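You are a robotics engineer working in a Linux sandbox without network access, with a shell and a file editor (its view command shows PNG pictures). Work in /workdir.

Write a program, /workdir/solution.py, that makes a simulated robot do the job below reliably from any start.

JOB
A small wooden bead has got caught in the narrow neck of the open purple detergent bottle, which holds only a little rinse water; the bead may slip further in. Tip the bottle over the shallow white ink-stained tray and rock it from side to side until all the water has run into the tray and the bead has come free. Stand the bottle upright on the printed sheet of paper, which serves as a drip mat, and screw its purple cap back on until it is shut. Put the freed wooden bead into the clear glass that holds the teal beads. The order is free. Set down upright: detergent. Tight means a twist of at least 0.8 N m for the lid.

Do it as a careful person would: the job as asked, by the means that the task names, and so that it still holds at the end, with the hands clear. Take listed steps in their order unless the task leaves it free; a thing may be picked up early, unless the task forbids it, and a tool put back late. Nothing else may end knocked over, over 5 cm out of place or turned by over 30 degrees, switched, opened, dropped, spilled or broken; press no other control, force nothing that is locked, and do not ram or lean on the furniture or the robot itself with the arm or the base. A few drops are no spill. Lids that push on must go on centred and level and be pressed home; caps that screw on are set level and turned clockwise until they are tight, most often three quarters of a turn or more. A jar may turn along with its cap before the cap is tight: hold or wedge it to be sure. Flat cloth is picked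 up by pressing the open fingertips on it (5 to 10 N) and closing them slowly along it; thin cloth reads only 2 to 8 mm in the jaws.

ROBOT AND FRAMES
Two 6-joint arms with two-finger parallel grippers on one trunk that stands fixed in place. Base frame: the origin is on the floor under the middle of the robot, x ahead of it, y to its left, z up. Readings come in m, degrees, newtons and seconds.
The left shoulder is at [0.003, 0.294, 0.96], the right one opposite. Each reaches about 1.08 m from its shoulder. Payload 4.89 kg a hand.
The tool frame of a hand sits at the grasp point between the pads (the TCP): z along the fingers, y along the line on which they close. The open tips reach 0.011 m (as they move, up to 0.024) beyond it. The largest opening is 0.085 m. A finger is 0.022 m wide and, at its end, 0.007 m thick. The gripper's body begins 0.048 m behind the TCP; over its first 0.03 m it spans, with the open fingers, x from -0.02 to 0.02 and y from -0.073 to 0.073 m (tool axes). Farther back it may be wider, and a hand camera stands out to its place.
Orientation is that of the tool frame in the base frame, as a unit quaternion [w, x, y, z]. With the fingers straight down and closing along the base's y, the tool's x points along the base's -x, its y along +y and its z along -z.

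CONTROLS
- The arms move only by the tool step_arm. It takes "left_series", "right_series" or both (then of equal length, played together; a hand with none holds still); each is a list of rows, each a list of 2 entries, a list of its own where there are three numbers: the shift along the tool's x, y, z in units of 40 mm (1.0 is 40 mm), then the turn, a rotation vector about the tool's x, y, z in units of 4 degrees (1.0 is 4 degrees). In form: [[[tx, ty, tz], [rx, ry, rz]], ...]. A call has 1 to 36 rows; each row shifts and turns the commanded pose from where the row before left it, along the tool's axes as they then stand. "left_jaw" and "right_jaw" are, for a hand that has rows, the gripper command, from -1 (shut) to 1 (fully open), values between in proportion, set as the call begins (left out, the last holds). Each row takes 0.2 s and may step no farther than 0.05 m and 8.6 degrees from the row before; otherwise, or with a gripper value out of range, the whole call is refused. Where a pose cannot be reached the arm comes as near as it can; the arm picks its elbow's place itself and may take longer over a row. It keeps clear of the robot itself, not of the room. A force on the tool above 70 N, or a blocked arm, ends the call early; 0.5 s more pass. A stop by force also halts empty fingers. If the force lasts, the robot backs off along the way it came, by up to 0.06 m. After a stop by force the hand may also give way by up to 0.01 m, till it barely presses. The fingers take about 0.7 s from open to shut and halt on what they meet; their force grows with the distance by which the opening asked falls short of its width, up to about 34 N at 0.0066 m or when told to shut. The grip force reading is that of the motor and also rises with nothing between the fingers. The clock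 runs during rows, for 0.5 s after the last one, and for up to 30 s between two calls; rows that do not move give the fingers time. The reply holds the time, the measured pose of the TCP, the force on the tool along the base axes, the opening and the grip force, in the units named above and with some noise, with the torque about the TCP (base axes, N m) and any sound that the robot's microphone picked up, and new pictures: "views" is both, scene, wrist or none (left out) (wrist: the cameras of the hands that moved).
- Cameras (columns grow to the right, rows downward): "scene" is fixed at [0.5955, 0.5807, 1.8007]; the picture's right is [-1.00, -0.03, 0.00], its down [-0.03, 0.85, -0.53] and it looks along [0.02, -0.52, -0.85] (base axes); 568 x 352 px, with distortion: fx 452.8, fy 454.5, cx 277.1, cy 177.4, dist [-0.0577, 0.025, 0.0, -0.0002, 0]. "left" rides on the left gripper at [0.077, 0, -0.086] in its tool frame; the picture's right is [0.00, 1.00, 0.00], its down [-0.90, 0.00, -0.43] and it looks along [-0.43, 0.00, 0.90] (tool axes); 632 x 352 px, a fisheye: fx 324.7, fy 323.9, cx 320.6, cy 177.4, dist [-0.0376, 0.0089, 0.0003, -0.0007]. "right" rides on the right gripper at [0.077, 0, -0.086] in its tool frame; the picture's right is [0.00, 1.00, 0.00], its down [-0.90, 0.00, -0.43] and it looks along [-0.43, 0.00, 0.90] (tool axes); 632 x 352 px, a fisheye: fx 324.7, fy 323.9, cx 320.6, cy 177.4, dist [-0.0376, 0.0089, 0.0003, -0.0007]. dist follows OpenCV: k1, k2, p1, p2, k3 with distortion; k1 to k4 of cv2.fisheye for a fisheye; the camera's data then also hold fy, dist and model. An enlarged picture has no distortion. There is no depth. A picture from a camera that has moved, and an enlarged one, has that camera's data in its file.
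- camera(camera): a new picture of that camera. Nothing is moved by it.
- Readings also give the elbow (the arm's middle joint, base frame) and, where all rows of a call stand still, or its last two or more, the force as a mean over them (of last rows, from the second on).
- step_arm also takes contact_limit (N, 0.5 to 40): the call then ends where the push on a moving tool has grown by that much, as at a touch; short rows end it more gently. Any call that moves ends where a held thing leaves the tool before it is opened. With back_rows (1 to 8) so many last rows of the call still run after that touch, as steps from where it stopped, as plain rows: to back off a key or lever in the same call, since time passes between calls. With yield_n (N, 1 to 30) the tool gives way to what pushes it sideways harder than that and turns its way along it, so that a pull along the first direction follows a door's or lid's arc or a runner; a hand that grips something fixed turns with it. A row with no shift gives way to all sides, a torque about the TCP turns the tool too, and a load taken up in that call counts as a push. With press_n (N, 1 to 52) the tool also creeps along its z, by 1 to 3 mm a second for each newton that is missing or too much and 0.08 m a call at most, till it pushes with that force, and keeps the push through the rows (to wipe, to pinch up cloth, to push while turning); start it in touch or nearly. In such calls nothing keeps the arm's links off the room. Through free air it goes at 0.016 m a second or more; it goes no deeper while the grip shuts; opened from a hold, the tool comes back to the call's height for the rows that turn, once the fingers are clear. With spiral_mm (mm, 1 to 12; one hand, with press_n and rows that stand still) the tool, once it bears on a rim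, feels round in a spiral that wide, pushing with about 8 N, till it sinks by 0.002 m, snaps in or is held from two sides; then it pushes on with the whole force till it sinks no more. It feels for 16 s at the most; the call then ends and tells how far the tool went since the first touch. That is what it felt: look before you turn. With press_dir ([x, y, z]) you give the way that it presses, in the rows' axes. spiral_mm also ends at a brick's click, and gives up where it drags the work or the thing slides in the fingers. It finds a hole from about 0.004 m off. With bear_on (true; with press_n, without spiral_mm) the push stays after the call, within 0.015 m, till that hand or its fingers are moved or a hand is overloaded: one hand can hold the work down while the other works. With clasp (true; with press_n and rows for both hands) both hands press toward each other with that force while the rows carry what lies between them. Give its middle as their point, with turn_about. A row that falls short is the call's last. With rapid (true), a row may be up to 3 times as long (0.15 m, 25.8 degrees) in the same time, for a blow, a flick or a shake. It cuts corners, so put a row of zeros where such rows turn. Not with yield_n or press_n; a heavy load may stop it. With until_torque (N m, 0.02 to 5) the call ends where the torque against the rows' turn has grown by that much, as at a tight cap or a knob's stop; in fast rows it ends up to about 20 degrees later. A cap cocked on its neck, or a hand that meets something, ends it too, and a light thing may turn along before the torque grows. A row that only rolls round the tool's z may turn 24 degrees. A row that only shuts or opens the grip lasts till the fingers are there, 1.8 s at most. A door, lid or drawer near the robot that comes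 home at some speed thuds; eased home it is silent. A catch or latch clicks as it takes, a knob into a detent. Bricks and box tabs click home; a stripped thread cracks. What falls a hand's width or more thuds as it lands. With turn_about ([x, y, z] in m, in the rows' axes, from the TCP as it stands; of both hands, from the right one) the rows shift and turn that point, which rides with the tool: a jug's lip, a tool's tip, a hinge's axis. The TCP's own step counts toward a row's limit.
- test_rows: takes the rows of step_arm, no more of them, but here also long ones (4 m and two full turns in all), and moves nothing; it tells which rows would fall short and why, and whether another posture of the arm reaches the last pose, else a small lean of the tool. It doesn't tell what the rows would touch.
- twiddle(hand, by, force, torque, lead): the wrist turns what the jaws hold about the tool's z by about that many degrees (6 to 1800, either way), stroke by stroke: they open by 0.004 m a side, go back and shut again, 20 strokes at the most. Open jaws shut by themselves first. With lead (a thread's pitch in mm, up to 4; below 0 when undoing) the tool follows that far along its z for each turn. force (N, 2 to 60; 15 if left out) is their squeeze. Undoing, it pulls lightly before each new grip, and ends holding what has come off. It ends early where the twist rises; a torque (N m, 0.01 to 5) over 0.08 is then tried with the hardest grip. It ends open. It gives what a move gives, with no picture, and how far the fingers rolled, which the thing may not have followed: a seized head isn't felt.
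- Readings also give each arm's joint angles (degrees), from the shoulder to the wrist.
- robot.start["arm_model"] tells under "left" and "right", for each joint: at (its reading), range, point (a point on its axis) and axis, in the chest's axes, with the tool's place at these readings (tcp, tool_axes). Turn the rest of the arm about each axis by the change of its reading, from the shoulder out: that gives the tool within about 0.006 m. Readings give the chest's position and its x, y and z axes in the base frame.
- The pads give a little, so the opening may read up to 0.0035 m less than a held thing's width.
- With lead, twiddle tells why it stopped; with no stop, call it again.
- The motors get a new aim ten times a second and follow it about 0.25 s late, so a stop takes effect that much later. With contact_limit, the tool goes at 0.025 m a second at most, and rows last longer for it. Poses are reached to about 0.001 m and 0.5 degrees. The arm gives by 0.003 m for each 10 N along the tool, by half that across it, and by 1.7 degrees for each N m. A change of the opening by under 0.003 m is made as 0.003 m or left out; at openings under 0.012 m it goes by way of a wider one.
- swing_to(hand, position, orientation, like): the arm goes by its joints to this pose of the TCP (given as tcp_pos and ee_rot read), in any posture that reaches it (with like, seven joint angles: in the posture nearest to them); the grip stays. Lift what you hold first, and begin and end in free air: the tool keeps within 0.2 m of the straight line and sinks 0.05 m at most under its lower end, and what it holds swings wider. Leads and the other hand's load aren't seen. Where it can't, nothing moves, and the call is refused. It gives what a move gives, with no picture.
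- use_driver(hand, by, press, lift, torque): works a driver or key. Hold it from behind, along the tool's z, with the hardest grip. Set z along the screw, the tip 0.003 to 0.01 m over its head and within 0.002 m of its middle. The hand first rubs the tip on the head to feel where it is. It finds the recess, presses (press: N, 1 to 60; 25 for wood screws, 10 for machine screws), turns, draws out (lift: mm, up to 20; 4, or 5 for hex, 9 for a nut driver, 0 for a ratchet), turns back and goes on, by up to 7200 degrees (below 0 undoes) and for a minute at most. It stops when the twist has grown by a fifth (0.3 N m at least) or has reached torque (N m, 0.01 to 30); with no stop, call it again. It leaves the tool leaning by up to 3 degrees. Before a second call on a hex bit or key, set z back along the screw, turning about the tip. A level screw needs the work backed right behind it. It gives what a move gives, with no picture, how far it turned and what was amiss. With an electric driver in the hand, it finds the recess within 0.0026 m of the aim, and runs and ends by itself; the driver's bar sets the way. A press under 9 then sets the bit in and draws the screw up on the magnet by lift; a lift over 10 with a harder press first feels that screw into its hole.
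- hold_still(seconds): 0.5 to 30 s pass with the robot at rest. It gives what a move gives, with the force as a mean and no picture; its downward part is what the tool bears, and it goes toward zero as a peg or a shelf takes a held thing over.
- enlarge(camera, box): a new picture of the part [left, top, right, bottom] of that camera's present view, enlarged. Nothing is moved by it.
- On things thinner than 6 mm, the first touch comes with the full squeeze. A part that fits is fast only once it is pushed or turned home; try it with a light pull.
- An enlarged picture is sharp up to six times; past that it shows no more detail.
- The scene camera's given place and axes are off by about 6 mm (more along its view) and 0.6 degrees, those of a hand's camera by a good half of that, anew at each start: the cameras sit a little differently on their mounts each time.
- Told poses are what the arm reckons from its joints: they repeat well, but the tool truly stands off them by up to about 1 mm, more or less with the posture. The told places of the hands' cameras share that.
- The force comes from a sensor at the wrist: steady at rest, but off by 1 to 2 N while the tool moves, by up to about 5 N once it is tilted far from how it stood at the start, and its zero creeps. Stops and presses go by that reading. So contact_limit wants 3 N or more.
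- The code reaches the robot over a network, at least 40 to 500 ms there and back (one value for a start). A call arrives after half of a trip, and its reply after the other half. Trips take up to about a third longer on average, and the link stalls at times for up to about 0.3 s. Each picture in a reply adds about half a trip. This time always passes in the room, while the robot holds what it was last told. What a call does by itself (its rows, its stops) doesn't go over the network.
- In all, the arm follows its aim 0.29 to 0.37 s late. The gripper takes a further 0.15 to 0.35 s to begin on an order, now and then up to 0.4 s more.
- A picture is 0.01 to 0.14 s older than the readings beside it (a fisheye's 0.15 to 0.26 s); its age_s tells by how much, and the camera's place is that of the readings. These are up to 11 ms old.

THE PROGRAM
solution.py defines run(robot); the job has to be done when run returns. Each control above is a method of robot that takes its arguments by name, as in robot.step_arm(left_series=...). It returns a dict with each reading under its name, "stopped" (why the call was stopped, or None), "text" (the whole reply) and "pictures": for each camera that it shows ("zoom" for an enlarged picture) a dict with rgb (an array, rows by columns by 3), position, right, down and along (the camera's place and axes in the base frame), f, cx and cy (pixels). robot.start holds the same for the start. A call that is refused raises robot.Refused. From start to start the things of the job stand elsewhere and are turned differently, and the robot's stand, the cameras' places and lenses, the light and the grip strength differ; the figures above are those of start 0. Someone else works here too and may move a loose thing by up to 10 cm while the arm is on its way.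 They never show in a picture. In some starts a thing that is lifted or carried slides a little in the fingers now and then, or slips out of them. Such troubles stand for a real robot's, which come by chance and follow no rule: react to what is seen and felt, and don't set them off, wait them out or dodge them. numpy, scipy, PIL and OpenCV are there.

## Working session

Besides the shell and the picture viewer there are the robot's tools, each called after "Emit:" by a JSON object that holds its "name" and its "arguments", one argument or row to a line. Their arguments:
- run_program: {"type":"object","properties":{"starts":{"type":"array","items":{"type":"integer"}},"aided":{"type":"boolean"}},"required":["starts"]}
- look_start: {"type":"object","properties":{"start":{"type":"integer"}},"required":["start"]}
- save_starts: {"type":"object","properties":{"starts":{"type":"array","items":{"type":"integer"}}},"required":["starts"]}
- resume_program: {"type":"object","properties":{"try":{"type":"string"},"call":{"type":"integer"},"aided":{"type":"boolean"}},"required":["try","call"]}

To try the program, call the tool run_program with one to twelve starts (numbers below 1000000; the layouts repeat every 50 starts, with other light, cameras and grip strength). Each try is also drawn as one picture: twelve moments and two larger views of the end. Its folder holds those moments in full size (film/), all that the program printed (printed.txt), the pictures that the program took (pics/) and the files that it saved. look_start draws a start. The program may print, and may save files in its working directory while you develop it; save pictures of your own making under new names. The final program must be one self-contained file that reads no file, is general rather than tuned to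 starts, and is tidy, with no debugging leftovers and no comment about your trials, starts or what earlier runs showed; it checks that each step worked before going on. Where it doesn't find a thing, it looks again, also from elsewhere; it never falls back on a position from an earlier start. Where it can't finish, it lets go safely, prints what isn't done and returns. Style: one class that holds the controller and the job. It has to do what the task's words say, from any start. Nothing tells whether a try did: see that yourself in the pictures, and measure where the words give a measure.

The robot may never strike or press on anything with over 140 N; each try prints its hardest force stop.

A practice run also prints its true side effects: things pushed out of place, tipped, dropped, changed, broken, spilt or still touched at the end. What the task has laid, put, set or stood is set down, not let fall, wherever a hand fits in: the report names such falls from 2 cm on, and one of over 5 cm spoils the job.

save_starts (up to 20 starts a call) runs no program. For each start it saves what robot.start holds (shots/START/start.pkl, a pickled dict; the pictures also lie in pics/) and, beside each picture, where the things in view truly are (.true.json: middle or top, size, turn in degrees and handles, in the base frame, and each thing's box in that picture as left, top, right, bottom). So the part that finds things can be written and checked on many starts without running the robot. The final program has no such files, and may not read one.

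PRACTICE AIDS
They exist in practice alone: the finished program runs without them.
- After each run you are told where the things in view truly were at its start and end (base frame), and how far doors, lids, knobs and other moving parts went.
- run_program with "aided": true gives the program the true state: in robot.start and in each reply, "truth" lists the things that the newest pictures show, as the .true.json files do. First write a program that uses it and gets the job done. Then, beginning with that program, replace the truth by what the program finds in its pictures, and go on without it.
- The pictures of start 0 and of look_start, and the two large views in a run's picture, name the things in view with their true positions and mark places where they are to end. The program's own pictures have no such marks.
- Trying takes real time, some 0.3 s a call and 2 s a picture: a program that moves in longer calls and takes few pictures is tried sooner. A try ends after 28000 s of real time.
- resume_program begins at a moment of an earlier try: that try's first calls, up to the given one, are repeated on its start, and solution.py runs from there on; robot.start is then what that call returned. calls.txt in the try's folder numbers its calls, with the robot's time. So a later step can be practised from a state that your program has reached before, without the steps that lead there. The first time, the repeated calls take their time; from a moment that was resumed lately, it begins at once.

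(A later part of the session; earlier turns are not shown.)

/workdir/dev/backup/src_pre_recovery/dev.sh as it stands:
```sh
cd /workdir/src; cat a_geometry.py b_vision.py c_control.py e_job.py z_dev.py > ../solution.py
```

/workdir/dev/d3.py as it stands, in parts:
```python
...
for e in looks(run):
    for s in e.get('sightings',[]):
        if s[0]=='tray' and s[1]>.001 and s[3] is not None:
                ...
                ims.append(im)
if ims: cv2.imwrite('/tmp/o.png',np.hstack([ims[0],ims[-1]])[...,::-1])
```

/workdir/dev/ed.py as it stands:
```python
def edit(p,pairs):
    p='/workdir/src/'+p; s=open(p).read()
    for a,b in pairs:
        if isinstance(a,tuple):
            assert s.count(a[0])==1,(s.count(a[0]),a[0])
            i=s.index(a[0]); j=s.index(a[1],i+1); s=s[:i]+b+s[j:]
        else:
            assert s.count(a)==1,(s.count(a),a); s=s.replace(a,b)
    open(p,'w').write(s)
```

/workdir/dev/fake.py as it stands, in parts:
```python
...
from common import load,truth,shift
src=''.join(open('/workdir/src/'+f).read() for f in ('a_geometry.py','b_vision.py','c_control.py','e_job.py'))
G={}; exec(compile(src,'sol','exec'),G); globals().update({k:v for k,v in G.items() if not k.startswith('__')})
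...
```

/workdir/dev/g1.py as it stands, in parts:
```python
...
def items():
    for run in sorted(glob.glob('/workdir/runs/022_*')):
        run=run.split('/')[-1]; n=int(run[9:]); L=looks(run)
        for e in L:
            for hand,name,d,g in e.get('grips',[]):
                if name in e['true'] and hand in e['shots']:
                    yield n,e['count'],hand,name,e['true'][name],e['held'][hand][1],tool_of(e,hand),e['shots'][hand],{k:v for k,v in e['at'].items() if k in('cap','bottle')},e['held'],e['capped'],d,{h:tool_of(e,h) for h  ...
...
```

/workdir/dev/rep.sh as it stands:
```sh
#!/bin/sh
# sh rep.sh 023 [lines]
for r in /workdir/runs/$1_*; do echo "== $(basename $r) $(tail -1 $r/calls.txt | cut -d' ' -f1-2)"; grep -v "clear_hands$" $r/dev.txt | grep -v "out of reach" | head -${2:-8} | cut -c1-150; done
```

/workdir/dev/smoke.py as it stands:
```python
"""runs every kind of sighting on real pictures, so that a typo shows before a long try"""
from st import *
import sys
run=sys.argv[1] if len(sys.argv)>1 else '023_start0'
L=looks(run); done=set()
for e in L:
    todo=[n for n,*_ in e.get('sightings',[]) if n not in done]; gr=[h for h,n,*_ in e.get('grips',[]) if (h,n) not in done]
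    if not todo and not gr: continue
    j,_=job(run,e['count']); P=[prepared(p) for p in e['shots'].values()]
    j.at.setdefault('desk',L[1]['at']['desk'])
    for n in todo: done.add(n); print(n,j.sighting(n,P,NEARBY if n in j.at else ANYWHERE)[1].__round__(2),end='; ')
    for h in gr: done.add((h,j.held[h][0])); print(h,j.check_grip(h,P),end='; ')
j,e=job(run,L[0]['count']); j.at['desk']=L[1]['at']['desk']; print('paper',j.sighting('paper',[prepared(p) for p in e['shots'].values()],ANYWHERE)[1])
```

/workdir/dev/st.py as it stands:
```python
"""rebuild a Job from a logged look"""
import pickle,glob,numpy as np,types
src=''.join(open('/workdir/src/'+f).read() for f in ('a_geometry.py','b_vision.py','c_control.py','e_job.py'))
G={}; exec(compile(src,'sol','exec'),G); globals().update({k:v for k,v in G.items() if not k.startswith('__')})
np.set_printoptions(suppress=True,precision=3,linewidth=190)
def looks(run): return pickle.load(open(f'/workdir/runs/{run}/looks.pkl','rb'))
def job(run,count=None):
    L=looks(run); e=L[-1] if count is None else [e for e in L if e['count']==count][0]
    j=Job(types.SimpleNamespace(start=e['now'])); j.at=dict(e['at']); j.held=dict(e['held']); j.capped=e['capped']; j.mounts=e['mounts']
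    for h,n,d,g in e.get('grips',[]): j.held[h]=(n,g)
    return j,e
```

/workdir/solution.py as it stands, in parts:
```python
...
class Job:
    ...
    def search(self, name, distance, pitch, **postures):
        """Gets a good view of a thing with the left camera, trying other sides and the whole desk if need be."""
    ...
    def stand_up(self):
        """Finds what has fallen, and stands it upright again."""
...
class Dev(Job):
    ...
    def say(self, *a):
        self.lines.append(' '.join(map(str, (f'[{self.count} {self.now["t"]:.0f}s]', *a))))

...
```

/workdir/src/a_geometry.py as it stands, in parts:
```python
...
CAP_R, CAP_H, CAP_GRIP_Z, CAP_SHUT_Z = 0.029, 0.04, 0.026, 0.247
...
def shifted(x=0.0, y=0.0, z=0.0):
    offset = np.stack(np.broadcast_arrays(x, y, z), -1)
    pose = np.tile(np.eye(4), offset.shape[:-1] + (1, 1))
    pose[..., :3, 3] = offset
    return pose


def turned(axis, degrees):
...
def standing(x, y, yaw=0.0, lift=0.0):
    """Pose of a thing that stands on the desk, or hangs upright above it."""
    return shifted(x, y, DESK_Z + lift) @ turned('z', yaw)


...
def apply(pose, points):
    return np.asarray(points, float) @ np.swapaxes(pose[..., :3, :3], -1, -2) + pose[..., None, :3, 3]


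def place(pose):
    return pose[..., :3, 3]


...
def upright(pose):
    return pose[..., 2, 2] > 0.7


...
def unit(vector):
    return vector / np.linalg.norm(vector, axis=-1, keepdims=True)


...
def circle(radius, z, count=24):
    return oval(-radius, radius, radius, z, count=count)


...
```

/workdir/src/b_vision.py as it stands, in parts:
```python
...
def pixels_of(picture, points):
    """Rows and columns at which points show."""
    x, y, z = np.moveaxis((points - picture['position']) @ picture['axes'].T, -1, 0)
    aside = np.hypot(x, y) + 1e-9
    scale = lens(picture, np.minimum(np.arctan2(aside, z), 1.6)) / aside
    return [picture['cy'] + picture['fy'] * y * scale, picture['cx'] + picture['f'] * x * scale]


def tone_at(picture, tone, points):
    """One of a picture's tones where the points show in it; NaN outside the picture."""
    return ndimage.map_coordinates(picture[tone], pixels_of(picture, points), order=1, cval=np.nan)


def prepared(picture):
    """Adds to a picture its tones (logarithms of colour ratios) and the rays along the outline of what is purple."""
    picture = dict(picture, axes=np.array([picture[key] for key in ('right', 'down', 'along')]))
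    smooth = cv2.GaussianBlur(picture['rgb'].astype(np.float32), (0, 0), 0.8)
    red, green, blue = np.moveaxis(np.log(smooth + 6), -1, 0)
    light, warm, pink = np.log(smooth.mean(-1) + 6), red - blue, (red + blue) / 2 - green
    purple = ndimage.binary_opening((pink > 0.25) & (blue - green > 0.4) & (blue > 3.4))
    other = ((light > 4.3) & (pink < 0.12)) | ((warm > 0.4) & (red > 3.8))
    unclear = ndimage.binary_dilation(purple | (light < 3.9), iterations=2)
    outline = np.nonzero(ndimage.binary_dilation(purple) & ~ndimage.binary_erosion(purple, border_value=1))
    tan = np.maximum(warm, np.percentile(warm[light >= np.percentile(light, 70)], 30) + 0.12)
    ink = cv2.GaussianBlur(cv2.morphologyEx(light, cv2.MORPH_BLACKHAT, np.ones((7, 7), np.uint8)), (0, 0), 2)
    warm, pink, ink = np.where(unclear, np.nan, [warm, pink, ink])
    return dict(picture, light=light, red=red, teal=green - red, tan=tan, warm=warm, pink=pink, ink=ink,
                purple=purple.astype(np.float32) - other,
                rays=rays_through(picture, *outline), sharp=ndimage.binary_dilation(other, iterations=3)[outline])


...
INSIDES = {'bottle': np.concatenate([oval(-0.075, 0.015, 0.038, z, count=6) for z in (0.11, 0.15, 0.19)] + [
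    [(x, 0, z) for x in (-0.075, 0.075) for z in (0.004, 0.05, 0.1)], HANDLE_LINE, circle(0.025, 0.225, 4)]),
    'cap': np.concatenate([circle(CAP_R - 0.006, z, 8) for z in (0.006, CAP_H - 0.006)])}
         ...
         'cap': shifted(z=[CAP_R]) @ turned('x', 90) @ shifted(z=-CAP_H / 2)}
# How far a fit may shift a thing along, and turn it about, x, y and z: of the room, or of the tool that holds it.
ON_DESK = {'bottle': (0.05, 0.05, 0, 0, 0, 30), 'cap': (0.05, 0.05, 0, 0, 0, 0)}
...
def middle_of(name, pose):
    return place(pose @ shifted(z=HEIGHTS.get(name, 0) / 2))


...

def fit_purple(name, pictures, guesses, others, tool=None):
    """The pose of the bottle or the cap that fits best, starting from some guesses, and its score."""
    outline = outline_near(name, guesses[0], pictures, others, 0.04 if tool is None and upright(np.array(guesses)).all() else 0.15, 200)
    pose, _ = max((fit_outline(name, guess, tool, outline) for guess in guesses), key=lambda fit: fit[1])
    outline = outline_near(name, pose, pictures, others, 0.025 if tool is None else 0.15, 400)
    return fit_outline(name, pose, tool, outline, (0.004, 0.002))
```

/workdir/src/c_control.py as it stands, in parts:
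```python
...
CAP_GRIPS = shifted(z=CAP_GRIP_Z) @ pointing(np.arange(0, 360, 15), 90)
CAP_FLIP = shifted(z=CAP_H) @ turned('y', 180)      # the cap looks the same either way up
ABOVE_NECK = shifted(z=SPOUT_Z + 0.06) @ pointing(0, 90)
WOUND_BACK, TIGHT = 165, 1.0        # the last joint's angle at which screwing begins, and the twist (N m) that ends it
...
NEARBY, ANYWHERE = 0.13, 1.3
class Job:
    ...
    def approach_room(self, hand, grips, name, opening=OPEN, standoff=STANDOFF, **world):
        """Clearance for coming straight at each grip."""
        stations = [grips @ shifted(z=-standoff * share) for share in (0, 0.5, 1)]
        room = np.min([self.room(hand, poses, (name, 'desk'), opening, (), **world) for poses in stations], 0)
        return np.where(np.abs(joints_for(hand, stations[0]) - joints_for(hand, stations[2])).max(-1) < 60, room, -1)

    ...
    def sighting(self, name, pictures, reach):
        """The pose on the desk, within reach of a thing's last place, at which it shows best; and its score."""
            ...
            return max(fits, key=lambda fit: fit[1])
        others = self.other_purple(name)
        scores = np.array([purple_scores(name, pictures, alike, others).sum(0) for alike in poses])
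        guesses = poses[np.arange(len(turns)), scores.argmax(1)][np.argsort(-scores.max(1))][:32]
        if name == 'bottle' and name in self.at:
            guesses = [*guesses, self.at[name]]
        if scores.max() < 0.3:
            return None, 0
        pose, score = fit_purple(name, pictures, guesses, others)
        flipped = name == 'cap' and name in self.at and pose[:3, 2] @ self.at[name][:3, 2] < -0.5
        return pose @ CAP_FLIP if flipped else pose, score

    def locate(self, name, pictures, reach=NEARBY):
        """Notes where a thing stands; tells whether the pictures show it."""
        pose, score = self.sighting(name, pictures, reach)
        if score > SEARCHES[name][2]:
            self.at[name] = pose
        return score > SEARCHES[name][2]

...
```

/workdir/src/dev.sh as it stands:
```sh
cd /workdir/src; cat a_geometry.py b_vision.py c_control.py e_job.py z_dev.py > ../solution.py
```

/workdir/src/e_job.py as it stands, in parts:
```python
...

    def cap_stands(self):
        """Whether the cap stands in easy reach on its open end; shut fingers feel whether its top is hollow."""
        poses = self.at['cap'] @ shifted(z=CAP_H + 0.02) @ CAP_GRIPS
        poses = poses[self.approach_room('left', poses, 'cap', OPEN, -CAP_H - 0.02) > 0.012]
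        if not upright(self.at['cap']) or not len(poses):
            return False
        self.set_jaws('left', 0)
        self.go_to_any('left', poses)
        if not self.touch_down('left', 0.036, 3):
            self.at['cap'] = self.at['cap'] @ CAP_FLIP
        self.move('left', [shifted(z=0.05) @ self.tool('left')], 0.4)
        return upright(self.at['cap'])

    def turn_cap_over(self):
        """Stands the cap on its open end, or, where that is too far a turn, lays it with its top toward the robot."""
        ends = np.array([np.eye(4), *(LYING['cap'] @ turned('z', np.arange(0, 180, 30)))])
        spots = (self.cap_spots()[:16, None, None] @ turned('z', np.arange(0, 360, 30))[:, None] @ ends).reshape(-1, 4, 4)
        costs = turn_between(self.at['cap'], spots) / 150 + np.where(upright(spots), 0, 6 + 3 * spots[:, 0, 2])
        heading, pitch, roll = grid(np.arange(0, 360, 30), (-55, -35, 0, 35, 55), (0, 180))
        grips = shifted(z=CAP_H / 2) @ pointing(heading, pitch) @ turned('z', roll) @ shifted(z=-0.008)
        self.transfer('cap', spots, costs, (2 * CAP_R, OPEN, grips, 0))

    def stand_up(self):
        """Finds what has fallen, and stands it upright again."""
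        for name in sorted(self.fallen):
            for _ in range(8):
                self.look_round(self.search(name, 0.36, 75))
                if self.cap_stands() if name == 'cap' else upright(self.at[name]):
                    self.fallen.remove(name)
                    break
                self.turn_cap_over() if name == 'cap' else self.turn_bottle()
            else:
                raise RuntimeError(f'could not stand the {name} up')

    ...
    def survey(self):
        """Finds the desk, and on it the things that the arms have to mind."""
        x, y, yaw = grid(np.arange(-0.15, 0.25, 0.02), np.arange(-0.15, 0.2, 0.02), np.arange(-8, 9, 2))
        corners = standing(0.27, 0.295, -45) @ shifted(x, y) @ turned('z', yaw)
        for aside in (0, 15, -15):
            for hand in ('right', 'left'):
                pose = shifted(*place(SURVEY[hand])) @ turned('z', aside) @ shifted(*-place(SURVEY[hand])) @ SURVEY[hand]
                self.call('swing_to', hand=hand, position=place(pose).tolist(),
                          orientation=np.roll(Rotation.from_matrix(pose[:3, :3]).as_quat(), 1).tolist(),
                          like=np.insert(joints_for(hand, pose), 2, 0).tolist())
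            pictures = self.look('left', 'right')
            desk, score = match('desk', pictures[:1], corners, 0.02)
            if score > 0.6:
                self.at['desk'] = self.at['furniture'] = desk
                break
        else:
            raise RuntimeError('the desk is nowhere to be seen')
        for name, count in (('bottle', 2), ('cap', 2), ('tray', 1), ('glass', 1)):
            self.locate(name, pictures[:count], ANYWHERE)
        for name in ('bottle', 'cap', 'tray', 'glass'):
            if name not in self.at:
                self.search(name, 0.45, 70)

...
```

```bash
cd /workdir; for s in 0 2 3; do echo == $s; grep -v "^ \|Traceback\|StopIt" runs/037_start$s/dev.txt | cut -c1-170 | head -40; done
```

```text
== 0
[20 58s] turned [0.614, 0.082, 0.769] 90 believed [0.609 0.098 0.771] [-0.97 -0.25  0.  ]
[36 99s] turned [0.613, 0.156, 0.76] 180 believed [0.61  0.155 0.76 ] [0. 0. 1.]
[38 102s] OFF cap [-2.  2.  9.] 0 0.83
[42 113s] turned [0.613, 0.156, 0.76] 180 believed [0.611 0.154 0.76 ] [-0. -0.  1.]
[44 121s] OFF cap [-1.  1.  9.] 0 0.79
[48 131s] turned [0.613, 0.156, 0.76] 180 believed [0.613 0.157 0.76 ] [0. 0. 1.]
[56 148s] stands False 180
[69 188s] turned [0.609, 0.102, 0.769] 90 believed [0.61  0.097 0.768] [-0.97 -0.26 -0.01]
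[71 190s] stands False 90
[85 230s] turned [0.613, 0.156, 0.76] 0 believed [0.609 0.155 0.76 ] [0. 0. 1.]
[91 244s] stands True 0

== 2
[19 57s] turned [0.459, 0.24, 0.769] 90 believed [0.456 0.25  0.768] [-0.97 -0.26 -0.  ]
[35 101s] turned [0.516, 0.251, 0.76] 180 believed [0.513 0.25  0.76 ] [0. 0. 1.]
[37 103s] OFF cap [0. 3. 9.] 0 0.85
[41 115s] turned [0.516, 0.251, 0.76] 180 believed [0.515 0.25  0.76 ] [-0. -0.  1.]
[48 133s] OFF cap [0. 3. 9.] 0 0.89
[48 133s] turned [0.516, 0.251, 0.76] 180 believed [0.516 0.254 0.769] [-0.37  0.93  0.01]
[52 138s] stands False 180
[56 148s] turned [0.516, 0.251, 0.76] 180 believed [0.517 0.253 0.76 ] [0. 0. 1.]
[59 158s] OFF cap [ 1. -1.  9.] 0 0.84
[59 158s] OFF cap [ 1. -1.  9.] 0 0.83
[59 158s] stands False 180
[63 167s] turned [0.516, 0.251, 0.76] 180 believed [0.514 0.25  0.76 ] [-0. -0.  1.]
[65 174s] OFF cap [1. 2. 9.] 0 0.84
[65 174s] OFF cap [1. 2. 9.] 0 0.84
[65 174s] stands False 180
[69 184s] OFF cap [-2. -2.  9.] 0 0.88
[69 184s] turned [0.516, 0.251, 0.76] 180 believed [0.514 0.249 0.769] [ 0.96  0.3  -0.01]
[71 187s] stands False 180
[76 202s] turned [0.516, 0.251, 0.76] 180 believed [0.515 0.25  0.76 ] [-0. -0.  1.]
[78 206s] stands False 180
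[83 222s] turned [0.516, 0.251, 0.76] 180 believed [0.517 0.253 0.76 ] [0. 0. 1.]
[85 227s] stands False 180
[90 247s] turned [0.516, 0.251, 0.76] 180 believed [0.515 0.25  0.76 ] [-0. -0.  1.]
[92 254s] stands False 180
[96 264s] turned [0.516, 0.251, 0.76] 180 believed [0.517 0.253 0.76 ] [0. 0. 1.]
[98 270s] stands False 180
[103 289s] turned [0.516, 0.251, 0.76] 180 believed [0.515 0.25  0.76 ] [-0. -0.  1.]

== 3
[19 62s] MOVED cap None [  2. -10.   0.] tilt 90 r/turn_cap_over/transfer/set_down/let_go
[19 62s] turned [0.487, 0.259, 0.769] 90 believed [0.481 0.282 0.769] [-0.97 -0.26 -0.  ]
[35 110s] turned [0.484, 0.339, 0.76] 180 believed [0.48  0.339 0.76 ] [0. 0. 1.]
[41 121s] turned [0.484, 0.339, 0.76] 180 believed [0.481 0.338 0.76 ] [ 0. -0.  1.]
[47 134s] turned [0.484, 0.339, 0.76] 180 believed [0.485 0.341 0.76 ] [0. 0. 1.]
[51 144s] stands False 180
[55 156s] turned [0.484, 0.339, 0.76] 180 believed [0.482 0.338 0.76 ] [-0. -0.  1.]
[57 159s] stands False 180
[62 177s] turned [0.484, 0.339, 0.76] 180 believed [0.485 0.341 0.76 ] [0. 0. 1.]
[64 184s] stands False 180
[68 195s] turned [0.484, 0.339, 0.76] 180 believed [0.482 0.338 0.76 ] [-0. -0.  1.]
[70 199s] stands False 180
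[75 216s] turned [0.484, 0.339, 0.76] 180 believed [0.485 0.341 0.76 ] [0. 0. 1.]
[77 222s] stands False 180
[81 234s] turned [0.484, 0.339, 0.76] 180 believed [0.482 0.339 0.76 ] [-0. -0.  1.]
[83 237s] stands False 180
[88 253s] turned [0.484, 0.339, 0.76] 180 believed [0.485 0.341 0.76 ] [0. 0. 1.]
[90 260s] OFF cap [-2. -1.  9.] 0 0.74
[90 260s] OFF cap [-2. -1.  9.] 0 0.74
[90 260s] stands False 180
[94 270s] turned [0.484, 0.339, 0.76] 180 believed [0.486 0.341 0.76 ] [0. 0. 1.]
[96 276s] stands False 180
[100 286s] turned [0.484, 0.339, 0.76] 180 believed [0.481 0.339 0.76 ] [ 0. -0.  1.]
```

View /workdir/runs/037_start2/film.png

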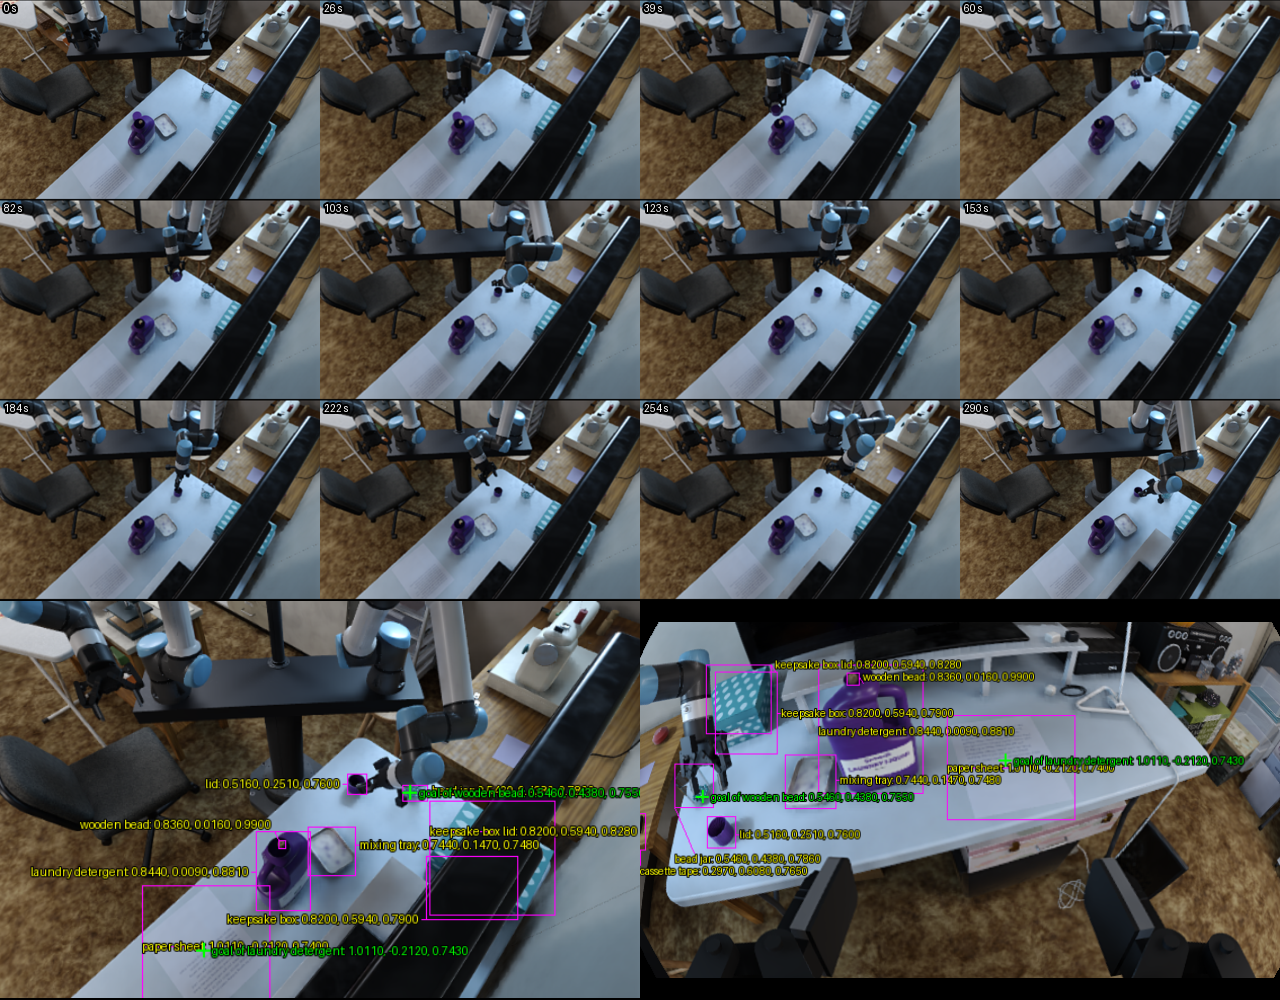

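```bash
cd /workdir/dev; export OMP_NUM_THREADS=1; cat > d6.py <<'EOF'
from st import *
import cv2
rows=[]
for run,counts in (('037_start0',None),('037_start2',None),('037_start3',None)):
    ims=[]
    for e in looks(run):
        if 'cap' not in e['true'] or 'left' not in e['shots']: continue
        ss=[s for s in e.get('sightings',[]) if s[0]=='cap']
        if not ss or e['count']<5: continue
        P=prepared(e['shots']['left']); c=np.array(e['true']['cap']['centre']); r,cc=pixels_of(P,c)
        d=np.linalg.norm(c-P['position']); h=int(325*.05/d)
        im=cv2.copyMakeBorder(P['rgb'],150,150,150,150,0)[int(r)+150-h:int(r)+150+h,int(cc)+150-h:int(cc)+150+h]
        im=cv2.resize(im,(120,120)); cv2.putText(im,'%d t%d %s'%(e['count'],e['true']['cap'].get('tilt',0),'L' if abs(ss[-1][5][2,2])<.5 else 'S'),(2,12),0,.45,(255,0,0),1)
        ims.append(im)
    ims=(ims+[np.zeros_like(ims[0])]*11)[:11]; rows.append(np.hstack(ims))
cv2.imwrite('/tmp/o.png',np.vstack(rows)[...,::-1])
EOF
python3 d6.py
```

```text
(no output)
```

View /tmp/o.png

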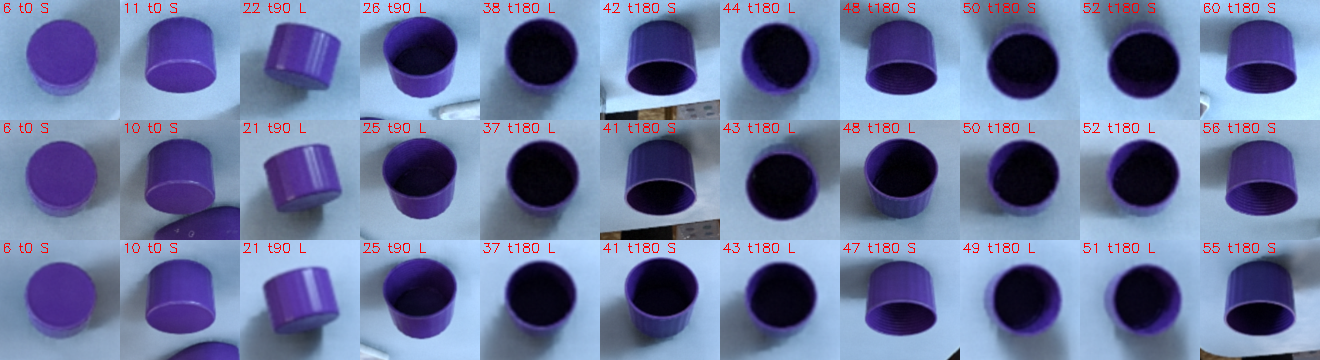

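```bash
cd /workdir/dev; export OMP_NUM_THREADS=1; cat > d7.py <<'EOF'
from st import *
import os,cv2
res={0:[],180:[]}
for run in sorted(os.path.basename(r) for p in ('035','037','030') for r in glob.glob(f'/workdir/runs/{p}_*')):
    for e in looks(run):
        if 'cap' not in e['true'] or 'left' not in e['shots'] or e['count']<5 or e['held']['left'] or e['capped']: continue
        if not [s for s in e.get('sightings',[]) if s[0]=='cap' and s[2]>.5]: continue
        t=e['true']['cap'].get('tilt',0)
        if t not in res: continue
        P=prepared(e['shots']['left']); c=np.array(e['true']['cap']['centre'])
        if np.linalg.norm(c-P['position'])>.5: continue
        top=np.nanmean(tone_at(P,'light',c+circle(.012,.02,8))); desk=np.nanmedian(tone_at(P,'light',c+circle(.07,-.02,16)))
        res[t].append((top,top-desk,unit(P['position']-c)[2]))
for t,r in res.items():
    r=np.array(r); print(t,len(r),np.percentile(r[:,0],(0,2,50,90,100)),np.percentile(r[:,1],(0,2,50,90,100)))
print(np.array(sorted(res[180],key=lambda r:-r[0])[:8]).T)
EOF
python3 d7.py
```

```text
0 117 [4.017 4.034 4.51  4.678 4.786] [-1.003 -0.731 -0.651 -0.58  -0.358]
180 49 [2.441 2.451 2.811 3.796 3.902] [-2.808 -2.803 -2.466 -1.482 -1.412]
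[[ 3.902  3.876  3.876  3.833  3.826  3.789  3.766  3.754]
 [-1.437 -1.488 -1.459 -1.412 -1.418 -1.452 -1.512 -1.548]
 [ 0.553  0.553  0.522  0.551  0.567  0.555  0.552  0.543]]
```

```bash
cd /workdir/dev; export OMP_NUM_THREADS=1; sed -i "s/desk=np.nanmedian(tone_at(P,'light',c+circle(.07,-.02,16)))/desk=np.percentile(P['light'],80)/" d7.py; python3 d7.py; python3 - <<'EOF'
from ed import edit
edit('b_vision.py',[
('''    purple = ndimage.binary_opening((pink > 0.25) & (blue - green > 0.4) & (blue > 3.4))
''','''    purple = (pink > 0.25) & (blue - green > 0.4) & (blue > 3.4)
    purple = ndimage.binary_opening(purple | ndimage.binary_fill_holes(purple) & (light < 3.6))
'''),
('''def fit_purple(''','''def right_way_round(pictures, pose):
    """From -1 to 1 for each picture, how clearly the cap's dark opening lies at the end where pose has it."""
    for picture in pictures:
        facing = unit(picture['position'] - middle_of('cap', pose)) @ pose[:3, 2]
        end = tone_at(picture, 'light', apply(pose, circle(0.012, CAP_H * (facing > 0), 8))).mean()
        yield facing * np.nan_to_num(np.sign(end - np.percentile(picture['light'], 80) + 1.15))


def fit_purple('''),
])
edit('c_control.py',[
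('''        flipped = name == 'cap' and name in self.at and pose[:3, 2] @ self.at[name][:3, 2] < -0.5
        return pose @ CAP_FLIP if flipped else pose, score
''','''        if name == 'cap' and name in self.fallen:
            before = self.at.get(name, pose)[:3, 2]
            if sum(right_way_round(pictures, pose)) + 0.25 * pose[:3, 2] @ before < 0:
                pose = pose @ CAP_FLIP
        return pose, score
''')])
EOF
cat > d8.py <<'EOF'
from st import *
import os,cv2
for run in ('037_start0','037_start2','037_start3'):
    for e in looks(run):
        if 'cap' not in e['true'] or 'left' not in e['shots'] or e['count']<5 or e['held']['left']: continue
        if not [s for s in e.get('sightings',[]) if s[0]=='cap']: continue
        j,_=job(run,e['count']); j.fallen={'cap'}; j.at['cap']=standing(*place(j.at['cap'])[:2]); P=[prepared(e['shots']['left'])]
        pose,s=j.sighting('cap',P,NEARBY); tilt=round(np.degrees(np.arccos(np.clip(pose[2,2],-1,1))))
        err=np.linalg.norm(middle_of('cap',pose)-e['true']['cap']['centre'])*1000; t=e['true']['cap'].get('tilt',0)
        print(('' if abs(tilt-t)<8 else '!!')+'%d:%d/%d %.2f %.0f'%(e['count'],t,tilt,s,err),pose[:2,2].round(1) if t==90 else '',end=' | ')
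    print()
EOF
python3 d8.py
```

```text
0 117 [4.017 4.034 4.51  4.678 4.786] [-1.207 -1.106 -0.693 -0.604 -0.582]
180 49 [2.441 2.451 2.811 3.796 3.902] [-2.792 -2.771 -2.457 -1.495 -1.398]
[[ 3.902  3.876  3.876  3.833  3.826  3.789  3.766  3.754]
 [-1.417 -1.465 -1.522 -1.407 -1.398 -1.451 -1.502 -1.567]
 [ 0.553  0.553  0.522  0.551  0.567  0.555  0.552  0.543]]
6:0/0 0.96 2  | 11:0/0 1.00 2  | 22:90/91 0.94 4 [1.  0.2] | 26:90/91 0.99 4 [1.  0.3] | 38:180/180 0.84 3  | 42:180/180 0.99 2  | 44:180/180 0.84 1  | 48:180/180 0.97 1  | 50:180/180 0.95 2  | 52:180/180 0.94 2  | 60:180/180 1.00 1  | 71:90/88 1.00 4 [-1.  -0.3] | 75:90/89 1.00 3 [-1.  -0.3] | 87:0/0 0.82 1  | 
6:0/0 0.92 1  | 10:0/0 1.00 0  | 21:90/91 0.96 2 [1.  0.2] | 25:90/90 1.00 3 [1.  0.3] | 37:180/180 0.92 2  | 41:180/180 1.00 2  | !!43:180/91 0.84 9  | 48:180/180 1.00 4  | !!50:180/91 0.83 9  | !!52:180/91 0.82 9  | 56:180/180 1.00 2  | !!59:180/91 0.84 9  | 63:180/180 1.00 2  | 65:180/180 0.85 1  | 69:180/180 1.00 0  | 71:180/180 0.86 1  | 76:180/180 0.98 1  | !!78:180/91 0.83 9  | 83:180/180 1.00 2  | 85:180/180 0.88 1  | 90:180/180 1.00 2  | 92:180/180 0.88 1  | 96:180/180 1.00 2  | 98:180/180 0.90 1  | 103:180/180 0.98 2  | 
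6:0/0 0.95 0  | 10:0/0 1.00 0  | 21:90/91 0.94 1 [1.  0.2] | 25:90/90 0.99 3 [1.  0.2] | 37:180/180 0.84 0  | 41:180/180 1.00 4  | !!43:180/91 0.80 9  | 47:180/180 1.00 3  | 49:180/180 0.87 0  | 51:180/180 0.86 1  | 55:180/180 0.99 2  | !!57:180/91 0.82 9  | 62:180/180 1.00 2  | !!64:180/91 0.85 9  | 68:180/180 1.00 2  | !!70:180/91 0.81 9  | 75:180/180 1.00 2  | 77:180/180 0.88 1  | 81:180/180 0.99 2  | !!83:180/91 0.81 9  | 88:180/180 1.00 2  | 90:180/180 0.87 0  | 94:180/180 1.00 2  | 96:180/180 0.85 0  | 100:180/180 0.97 3  | 
```

```bash
cd /workdir/dev; export OMP_NUM_THREADS=1; cat > d9.py <<'EOF'
from st import *
import cv2
ims=[]
for run,cs in (('037_start2',(43,50,65)),('037_start3',(43,57,49))):
    for e in looks(run):
        if e['count'] not in cs: continue
        P=prepared(e['shots']['left']); c=np.array(e['true']['cap']['centre']); r,cc=pixels_of(P,c); h=45
        crop=lambda a: cv2.resize(a[int(r)-h:int(r)+h,int(cc)-h:int(cc)+h],(200,200),interpolation=0)
        print(P['rgb'][int(r)-2:int(r)+3,int(cc)-2:int(cc)+3].mean((0,1)))
        ims.append(np.vstack([crop(P['rgb']),np.repeat(crop(((P['purple']+1)*127).astype(np.uint8))[...,None],3,2)]))
cv2.imwrite('/tmp/o.png',np.hstack(ims)[...,::-1])
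EOF
python3 d9.py
```

```text
[ 4.44  3.24 13.36]
[ 6.36  4.44 15.28]
[ 5.04  3.16 14.72]
[ 6.96  4.72 20.56]
[ 8.32  5.92 24.76]
[ 5.64  3.52 18.84]
```

View /tmp/o.png

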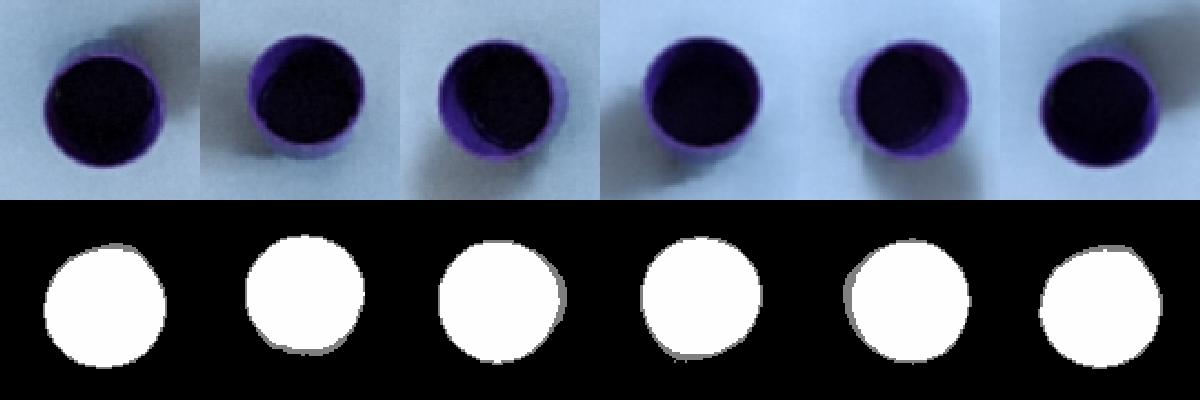

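```bash
cd /workdir/dev; export OMP_NUM_THREADS=1; python3 - <<'EOF'
from ed import edit
edit('b_vision.py',[
(('def right_way_round(','def fit_purple('),''),
])
s=open('/workdir/src/b_vision.py').read().rstrip('\n')+'''


def shading(pictures, pose):
    """The share of the cap that shows as it should: dark where one looks into its opening, and light elsewhere."""
    points, agrees = np.concatenate([INSIDES['cap'], circle(0.008, CAP_H / 2, 8)]), []
    for picture in pictures:
        eye = apply(np.linalg.inv(pose), [picture['position']])[0]
        entry = points + (eye - points) * points[:, 2:] / (points[:, 2:] - eye[2])
        into = (eye[2] < 0) & (np.linalg.norm(entry, axis=1) < CAP_R - 0.003)
        dark = tone_at(picture, 'light', apply(pose, points)) < np.percentile(picture['light'], 80) - 1.3
        agrees.append(into == dark)
    return np.mean(agrees)


def fit_fallen_cap(pictures, guesses, others, before):
    """Like fit_purple, for a cap that may lie any way round; in doubt it still points as before."""
    fits = [fit_purple('cap', pictures, guesses[upright(guesses) == stands], others) for stands in (True, False)]
    fits += [(pose @ CAP_FLIP, score) for pose, score in fits]
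    return max(fits, key=lambda fit: fit[1] + shading(pictures, fit[0]) + 0.03 * fit[0][:3, 2] @ before[:3, 2])


'''
open('/workdir/src/b_vision.py','w').write(s)
edit('b_vision.py',[('''# How far a fit may shift''','''CAP_FLIP = shifted(z=CAP_H) @ turned('y', 180)      # the cap's outline is the same either way up
# How far a fit may shift''')])
edit('c_control.py',[
('''CAP_FLIP = shifted(z=CAP_H) @ turned('y', 180)      # the cap looks the same either way up
''',''),
(('''        pose, score = fit_purple(name, pictures, guesses, others)
        if name == 'cap' and name in self.fallen:''','''    def locate('''),'''        if name == 'cap' and name in self.fallen:
            return fit_fallen_cap(pictures, guesses, others, self.at.get(name, np.eye(4)))
        return fit_purple(name, pictures, guesses, others)

''')])
edit('e_job.py',[
(('    def cap_stands(self):','    def turn_cap_over'),''),
('''                if self.cap_stands() if name == 'cap' else upright(self.at[name]):
''','''                if upright(self.at[name]) and (name == 'bottle' or self.cap_in_reach()):
'''),
('''    def turn_cap_over(self):''','''    def cap_in_reach(self):
        return self.approach_room('left', self.at['cap'] @ CAP_GRIPS, 'cap', other=()).max() > 0.012

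    def turn_cap_over(self):'''),
])
EOF
tail -c 300 ../src/b_vision.py | cat -A | tail -4; head -3 ../src/c_control.py; python3 d8.py
```

```text
    fits += [(pose @ CAP_FLIP, score) for pose, score in fits]$
    return max(fits, key=lambda fit: fit[1] + shading(pictures, fit[0]) + 0.03 * fit[0][:3, 2] @ before[:3, 2])$
$
$
# ---------------------------------------------------------------- the controller and the job

STILL = [[0, 0, 0], [0, 0, 0]]
6:0/0 0.96 2  | 11:0/0 1.00 2  | 22:90/91 0.94 4 [1.  0.2] | 26:90/91 0.99 4 [1.  0.3] | 38:180/180 0.84 3  | 42:180/180 0.99 2  | 44:180/180 0.84 1  | 48:180/180 0.97 1  | 50:180/180 0.95 2  | 52:180/180 0.94 2  | 60:180/180 1.00 1  | 71:90/88 1.00 4 [-1.  -0.3] | 75:90/89 1.00 3 [-1.  -0.3] | 87:0/0 0.82 1  | 
6:0/0 0.92 1  | 10:0/0 1.00 0  | 21:90/91 0.96 2 [1.  0.2] | 25:90/90 1.00 3 [1.  0.3] | 37:180/180 0.92 2  | 41:180/180 1.00 2  | 43:180/180 0.80 1  | 48:180/180 1.00 4  | 50:180/180 0.81 1  | 52:180/180 0.78 1  | !!56:180/0 1.00 2  | 59:180/180 0.82 2  | 63:180/180 1.00 2  | 65:180/180 0.85 1  | 69:180/180 1.00 0  | 71:180/180 0.86 1  | 76:180/180 0.98 1  | 78:180/180 0.79 1  | 83:180/180 1.00 2  | 85:180/180 0.88 1  | 90:180/180 1.00 2  | 92:180/180 0.88 1  | 96:180/180 1.00 2  | 98:180/180 0.90 1  | 103:180/180 0.98 2  | 
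6:0/0 0.95 0  | 10:0/0 1.00 0  | 21:90/91 0.94 1 [1.  0.2] | 25:90/90 0.99 3 [1.  0.2] | 37:180/180 0.84 0  | 41:180/180 1.00 4  | 43:180/180 0.78 0  | !!47:180/0 1.00 3  | 49:180/180 0.87 0  | 51:180/180 0.86 1  | 55:180/180 0.99 2  | 57:180/180 0.79 1  | !!62:180/0 1.00 2  | 64:180/180 0.86 0  | 68:180/180 1.00 2  | 70:180/180 0.77 1  | !!75:180/0 1.00 2  | 77:180/180 0.88 1  | 81:180/180 0.99 2  | 83:180/180 0.78 1  | !!88:180/0 1.00 2  | 90:180/180 0.87 0  | !!94:180/0 1.00 2  | 96:180/180 0.85 0  | 100:180/180 0.97 3  | 
```

```bash
cd /workdir/dev; export OMP_NUM_THREADS=1; cat > d10.py <<'EOF'
from st import *
import os,cv2
res={0:[],180:[]}
for run in sorted(os.path.basename(r) for p in ('035','037') for r in glob.glob(f'/workdir/runs/{p}_*')):
    for e in looks(run):
        if 'cap' not in e['true'] or 'left' not in e['shots'] or e['count']<5 or e['held']['left'] or e['capped']: continue
        if not [s for s in e.get('sightings',[]) if s[0]=='cap' and s[2]>.5]: continue
        t=e['true']['cap'].get('tilt',0)
        if t not in res: continue
        P=prepared(e['shots']['left']); c=np.array(e['true']['cap']['centre'])
        if np.linalg.norm(c-P['position'])>.5: continue
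        pose=standing(*c[:2]); pose=pose@CAP_FLIP if t else pose
        res[t].append(shading([P],pose)-shading([P],pose@CAP_FLIP))
for t,r in res.items(): print(t,np.sort(r)[:14].round(2))
EOF
python3 d10.py
```

```text
0 [0.25 0.25 0.25 0.38 0.79 0.79 0.79 0.83 0.83 0.83 0.83 0.83 0.83 0.83]
180 [0.04 0.04 0.04 0.04 0.04 0.04 0.08 0.08 0.08 0.08 0.12 0.12 0.21 0.21]
```

```bash
cd /workdir/dev; export OMP_NUM_THREADS=1; cat > x_cap.py <<'EOF'


class X(Dev):
    def turn_cap_over(self):
        super().turn_cap_over()
        self.say('turned', self.true['cap']['centre'], self.true['cap'].get('tilt'), 'believed', middle_of('cap', self.at['cap']).round(3), self.at['cap'][:3, 2].round(2))

    def survey(self):
        super().survey()
        self.search('cap', .3, 80)
        self.at['cap'] = self.at['cap'] @ CAP_FLIP
        self.fallen.add('cap')
        real = shading
        globals()['shading'] = lambda *a: 0
        for _ in range(4):
            self.turn_cap_over()
            if upright(self.at['cap']):
                break
            self.search('cap', .36, 75)
        globals()['shading'] = real
        self.say('now the recovery')
        self.stand_up()


def run(robot):
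    X(robot).run()
EOF
python3 smoke.py; cd ..; sh src/dev.sh; cat dev/x_cap.py >> solution.py; python3 -c "import solution"
```

```text
bottle 0.74; cap 0.83; tray 0.55; glass 0.67; right True; bead 0.91; left True; paper 0.6292279
```

Emit:
{"name": "run_program", "arguments": {
  "starts": [2,3,4],
  "aided": true
}}

```text
start 2: the program ran to its end; ended at 643 s after 238 calls; force stops 0; side effects: none; picture: runs/038_start2/film.png
truly, at the start (base frame, m): laundry detergent middle [0.844, 0.009, 0.881], turned -42.0 degrees; mixing tray middle [0.744, 0.147, 0.748], turned 31.0 degrees; paper sheet middle [1.011, -0.212, 0.74], its own corners [[0.835, -0.222, 0.74], [0.977, -0.385, 0.74], [1.187, -0.202, 0.74], [1.046, -0.039, 0.74]], 100% lying open; wooden bead middle [0.836, 0.016, 0.99], turned -132.0 degrees; bead jar middle [0.546, 0.438, 0.786], turned -160.0 degrees
truly, at the end (base frame, m): laundry detergent middle [1.011, -0.213, 0.882], turned -141.0 degrees; mixing tray middle [0.744, 0.147, 0.748], turned 31.0 degrees; paper sheet middle [1.013, -0.211, 0.74], its own corners [[0.837, -0.221, 0.74], [0.98, -0.384, 0.74], [1.19, -0.2, 0.74], [1.047, -0.038, 0.74]], 100% lying open; wooden bead middle [0.55, 0.44, 0.765], turned -14.0 degrees; bead jar middle [0.546, 0.438, 0.786], turned -160.0 degrees

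start 3: the program ran to its end; ended at 647 s after 225 calls; force stops 0; side effects: none; picture: runs/038_start3/film.png
truly, at the start (base frame, m): laundry detergent middle [0.9, 0.013, 0.881], turned -26.0 degrees; mixing tray middle [0.735, 0.176, 0.748], turned -39.0 degrees; paper sheet middle [1.011, -0.212, 0.74], its own corners [[0.835, -0.222, 0.74], [0.977, -0.385, 0.74], [1.187, -0.202, 0.74], [1.046, -0.039, 0.74]], 100% lying open; wooden bead middle [0.891, 0.018, 0.99], turned -116.0 degrees; bead jar middle [0.566, 0.125, 0.786], turned 161.0 degrees
truly, at the end (base frame, m): laundry detergent middle [1.008, -0.209, 0.882], turned -140.0 degrees; mixing tray middle [0.735, 0.176, 0.748], turned -40.0 degrees; paper sheet middle [1.011, -0.212, 0.74], its own corners [[0.835, -0.222, 0.74], [0.976, -0.385, 0.74], [1.187, -0.202, 0.74], [1.046, -0.039, 0.74]], 100% lying open; wooden bead middle [0.569, 0.103, 0.767], turned -137.0 degrees; bead jar middle [0.566, 0.125, 0.786], turned 162.0 degrees

start 4: the program ran to its end; ended at 569 s after 229 calls; force stops 0; side effects: none; picture: runs/038_start4/film.png
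truly, at the start (base frame, m): laundry detergent middle [0.902, 0.035, 0.881], turned 152.0 degrees; mixing tray middle [0.648, 0.086, 0.748], turned 61.0 degrees; paper sheet middle [1.047, -0.247, 0.74], its own corners [[0.87, -0.258, 0.74], [1.012, -0.421, 0.74], [1.223, -0.237, 0.74], [1.081, -0.074, 0.74]], 100% lying open; wooden bead middle [0.91, 0.03, 0.99], turned 62.0 degrees; bead jar middle [0.689, 0.337, 0.786], turned -57.0 degrees
truly, at the end (base frame, m): laundry detergent middle [1.05, -0.256, 0.882], turned -142.0 degrees; mixing tray middle [0.649, 0.085, 0.748], turned 61.0 degrees; paper sheet middle [1.047, -0.247, 0.74], its own corners [[0.871, -0.257, 0.74], [1.013, -0.42, 0.74], [1.223, -0.237, 0.74], [1.082, -0.074, 0.74]], 100% lying open; wooden bead middle [0.692, 0.337, 0.767], turned 22.0 degrees; bead jar middle [0.689, 0.337, 0.786], turned -57.0 degrees; cassette tape middle [0.332, 0.573, 0.765], turned -33.0 degrees
```

```bash
cd /workdir; sh dev/rep.sh 038 22
```

```text
== 038_start2 238 643.0
[19 58s] turned [0.518, 0.177, 0.769] 90 believed [0.514 0.193 0.768] [-0.97 -0.26 -0.  ]
[36 108s] turned [0.602, 0.222, 0.76] 180 believed [0.6   0.221 0.76 ] [0. 0. 1.]
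[36 108s] now the recovery
[51 155s] turned [0.429, 0.276, 0.769] 90 believed [0.429 0.278 0.767] [-0.97 -0.26  0.  ]
[59 170s] turned [0.429, 0.276, 0.769] 90 believed [0.434 0.277 0.767] [-0.97 -0.25  0.01]
[73 211s] turned [0.574, 0.185, 0.769] 90 believed [0.571 0.194 0.768] [-0.97 -0.26 -0.  ]
[90 262s] turned [0.432, 0.279, 0.76] 0 believed [0.429 0.278 0.76 ] [0. 0. 1.]
[195 532s] tight True -98 1.03 0.2474 spirals 0
[227 611s] pinch True [-16. -35.] over 4.3 w 0.0194 pitch 90
== 038_start3 225 647.0
[19 63s] turned [0.542, 0.272, 0.769] 90 believed [0.539 0.282 0.768] [-0.97 -0.25 -0.  ]
[35 110s] turned [0.457, 0.311, 0.76] 180 believed [0.453 0.31  0.76 ] [0. 0. 1.]
[35 110s] now the recovery
[41 122s] turned [0.457, 0.311, 0.76] 180 believed [0.459 0.312 0.76 ] [0. 0. 1.]
[47 140s] turned [0.457, 0.311, 0.76] 180 believed [0.459 0.312 0.76 ] [0. 0. 1.]
[62 191s] turned [0.453, 0.254, 0.769] 90 believed [0.453 0.253 0.766] [-0.97 -0.25  0.01]
[78 239s] turned [0.513, 0.31, 0.76] 0 believed [0.51 0.31 0.76] [0. 0. 1.]
[176 526s] TEXT cap_bottle/seat_cap ['stopped in row 10 (left hand): it sank and bears again, or is held from two sides; the commanded pose is now the
[184 542s] tight True -100 1.05 0.2467 spirals 1
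[214 619s] pinch True [-54.  19.] over 3.7 w 0.018 pitch 90
== 038_start4 229 569.2
[19 54s] turned [0.49, 0.207, 0.769] 90 believed [0.489 0.217 0.771] [-0.97 -0.26  0.  ]
[35 96s] turned [0.52, 0.192, 0.76] 180 believed [0.517 0.19  0.76 ] [0. 0. 1.]
[35 96s] now the recovery
[50 137s] turned [0.546, 0.161, 0.769] 90 believed [0.546 0.161 0.768] [-0.97 -0.26  0.  ]
[67 184s] turned [0.491, 0.218, 0.76] 0 believed [0.49  0.217 0.76 ] [0. 0. 1.]
[166 431s] TEXT cap_bottle/seat_cap ['stopped in row 10 (left hand): it sank and bears again, or is held from two sides; the commanded pose is now the
[174 445s] tight True -101 1.15 0.2465 spirals 1
[208 524s] pinch False [49. 34.] over 15.6 w 0.0 pitch 89
[218 545s] pinch True [27. 24.] over 2.8 w 0.0173 pitch 90
```

```bash
cd /workdir/dev; python3 - <<'EOF'
from ed import edit
edit('b_vision.py',[("+ 0.03 * fit[0][:3, 2] @ before[:3, 2])","+ 0.08 * fit[0][:3, 2] @ before[:3, 2])")])
EOF
cd ..; sh src/dev.sh; python3 -c "import solution"; cat > dev/rep2.sh <<'EOF'
#!/bin/sh
# sh rep2.sh 039 : only the unusual lines
for r in /workdir/runs/$1_*; do echo "== $(basename $r) $(grep tight $r/dev.txt | tail -1 | cut -d' ' -f4-)"; grep -v "clear_hands$\|out of reach\|it sank and bears\|tight True\|pinch True\|MOVED bottle right \[ *-\?[0-9]\. *-\?[0-9]\. *-\?[0-9]\.\]\|GRIP right bottle  \[ *-\?[0-9]\. *-\?[0-9]\. *-\?[0-9]\.\]" $r/dev.txt | head -${2:-8} | cut -c1-140; done
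EOF
```

```text
(no output)
```

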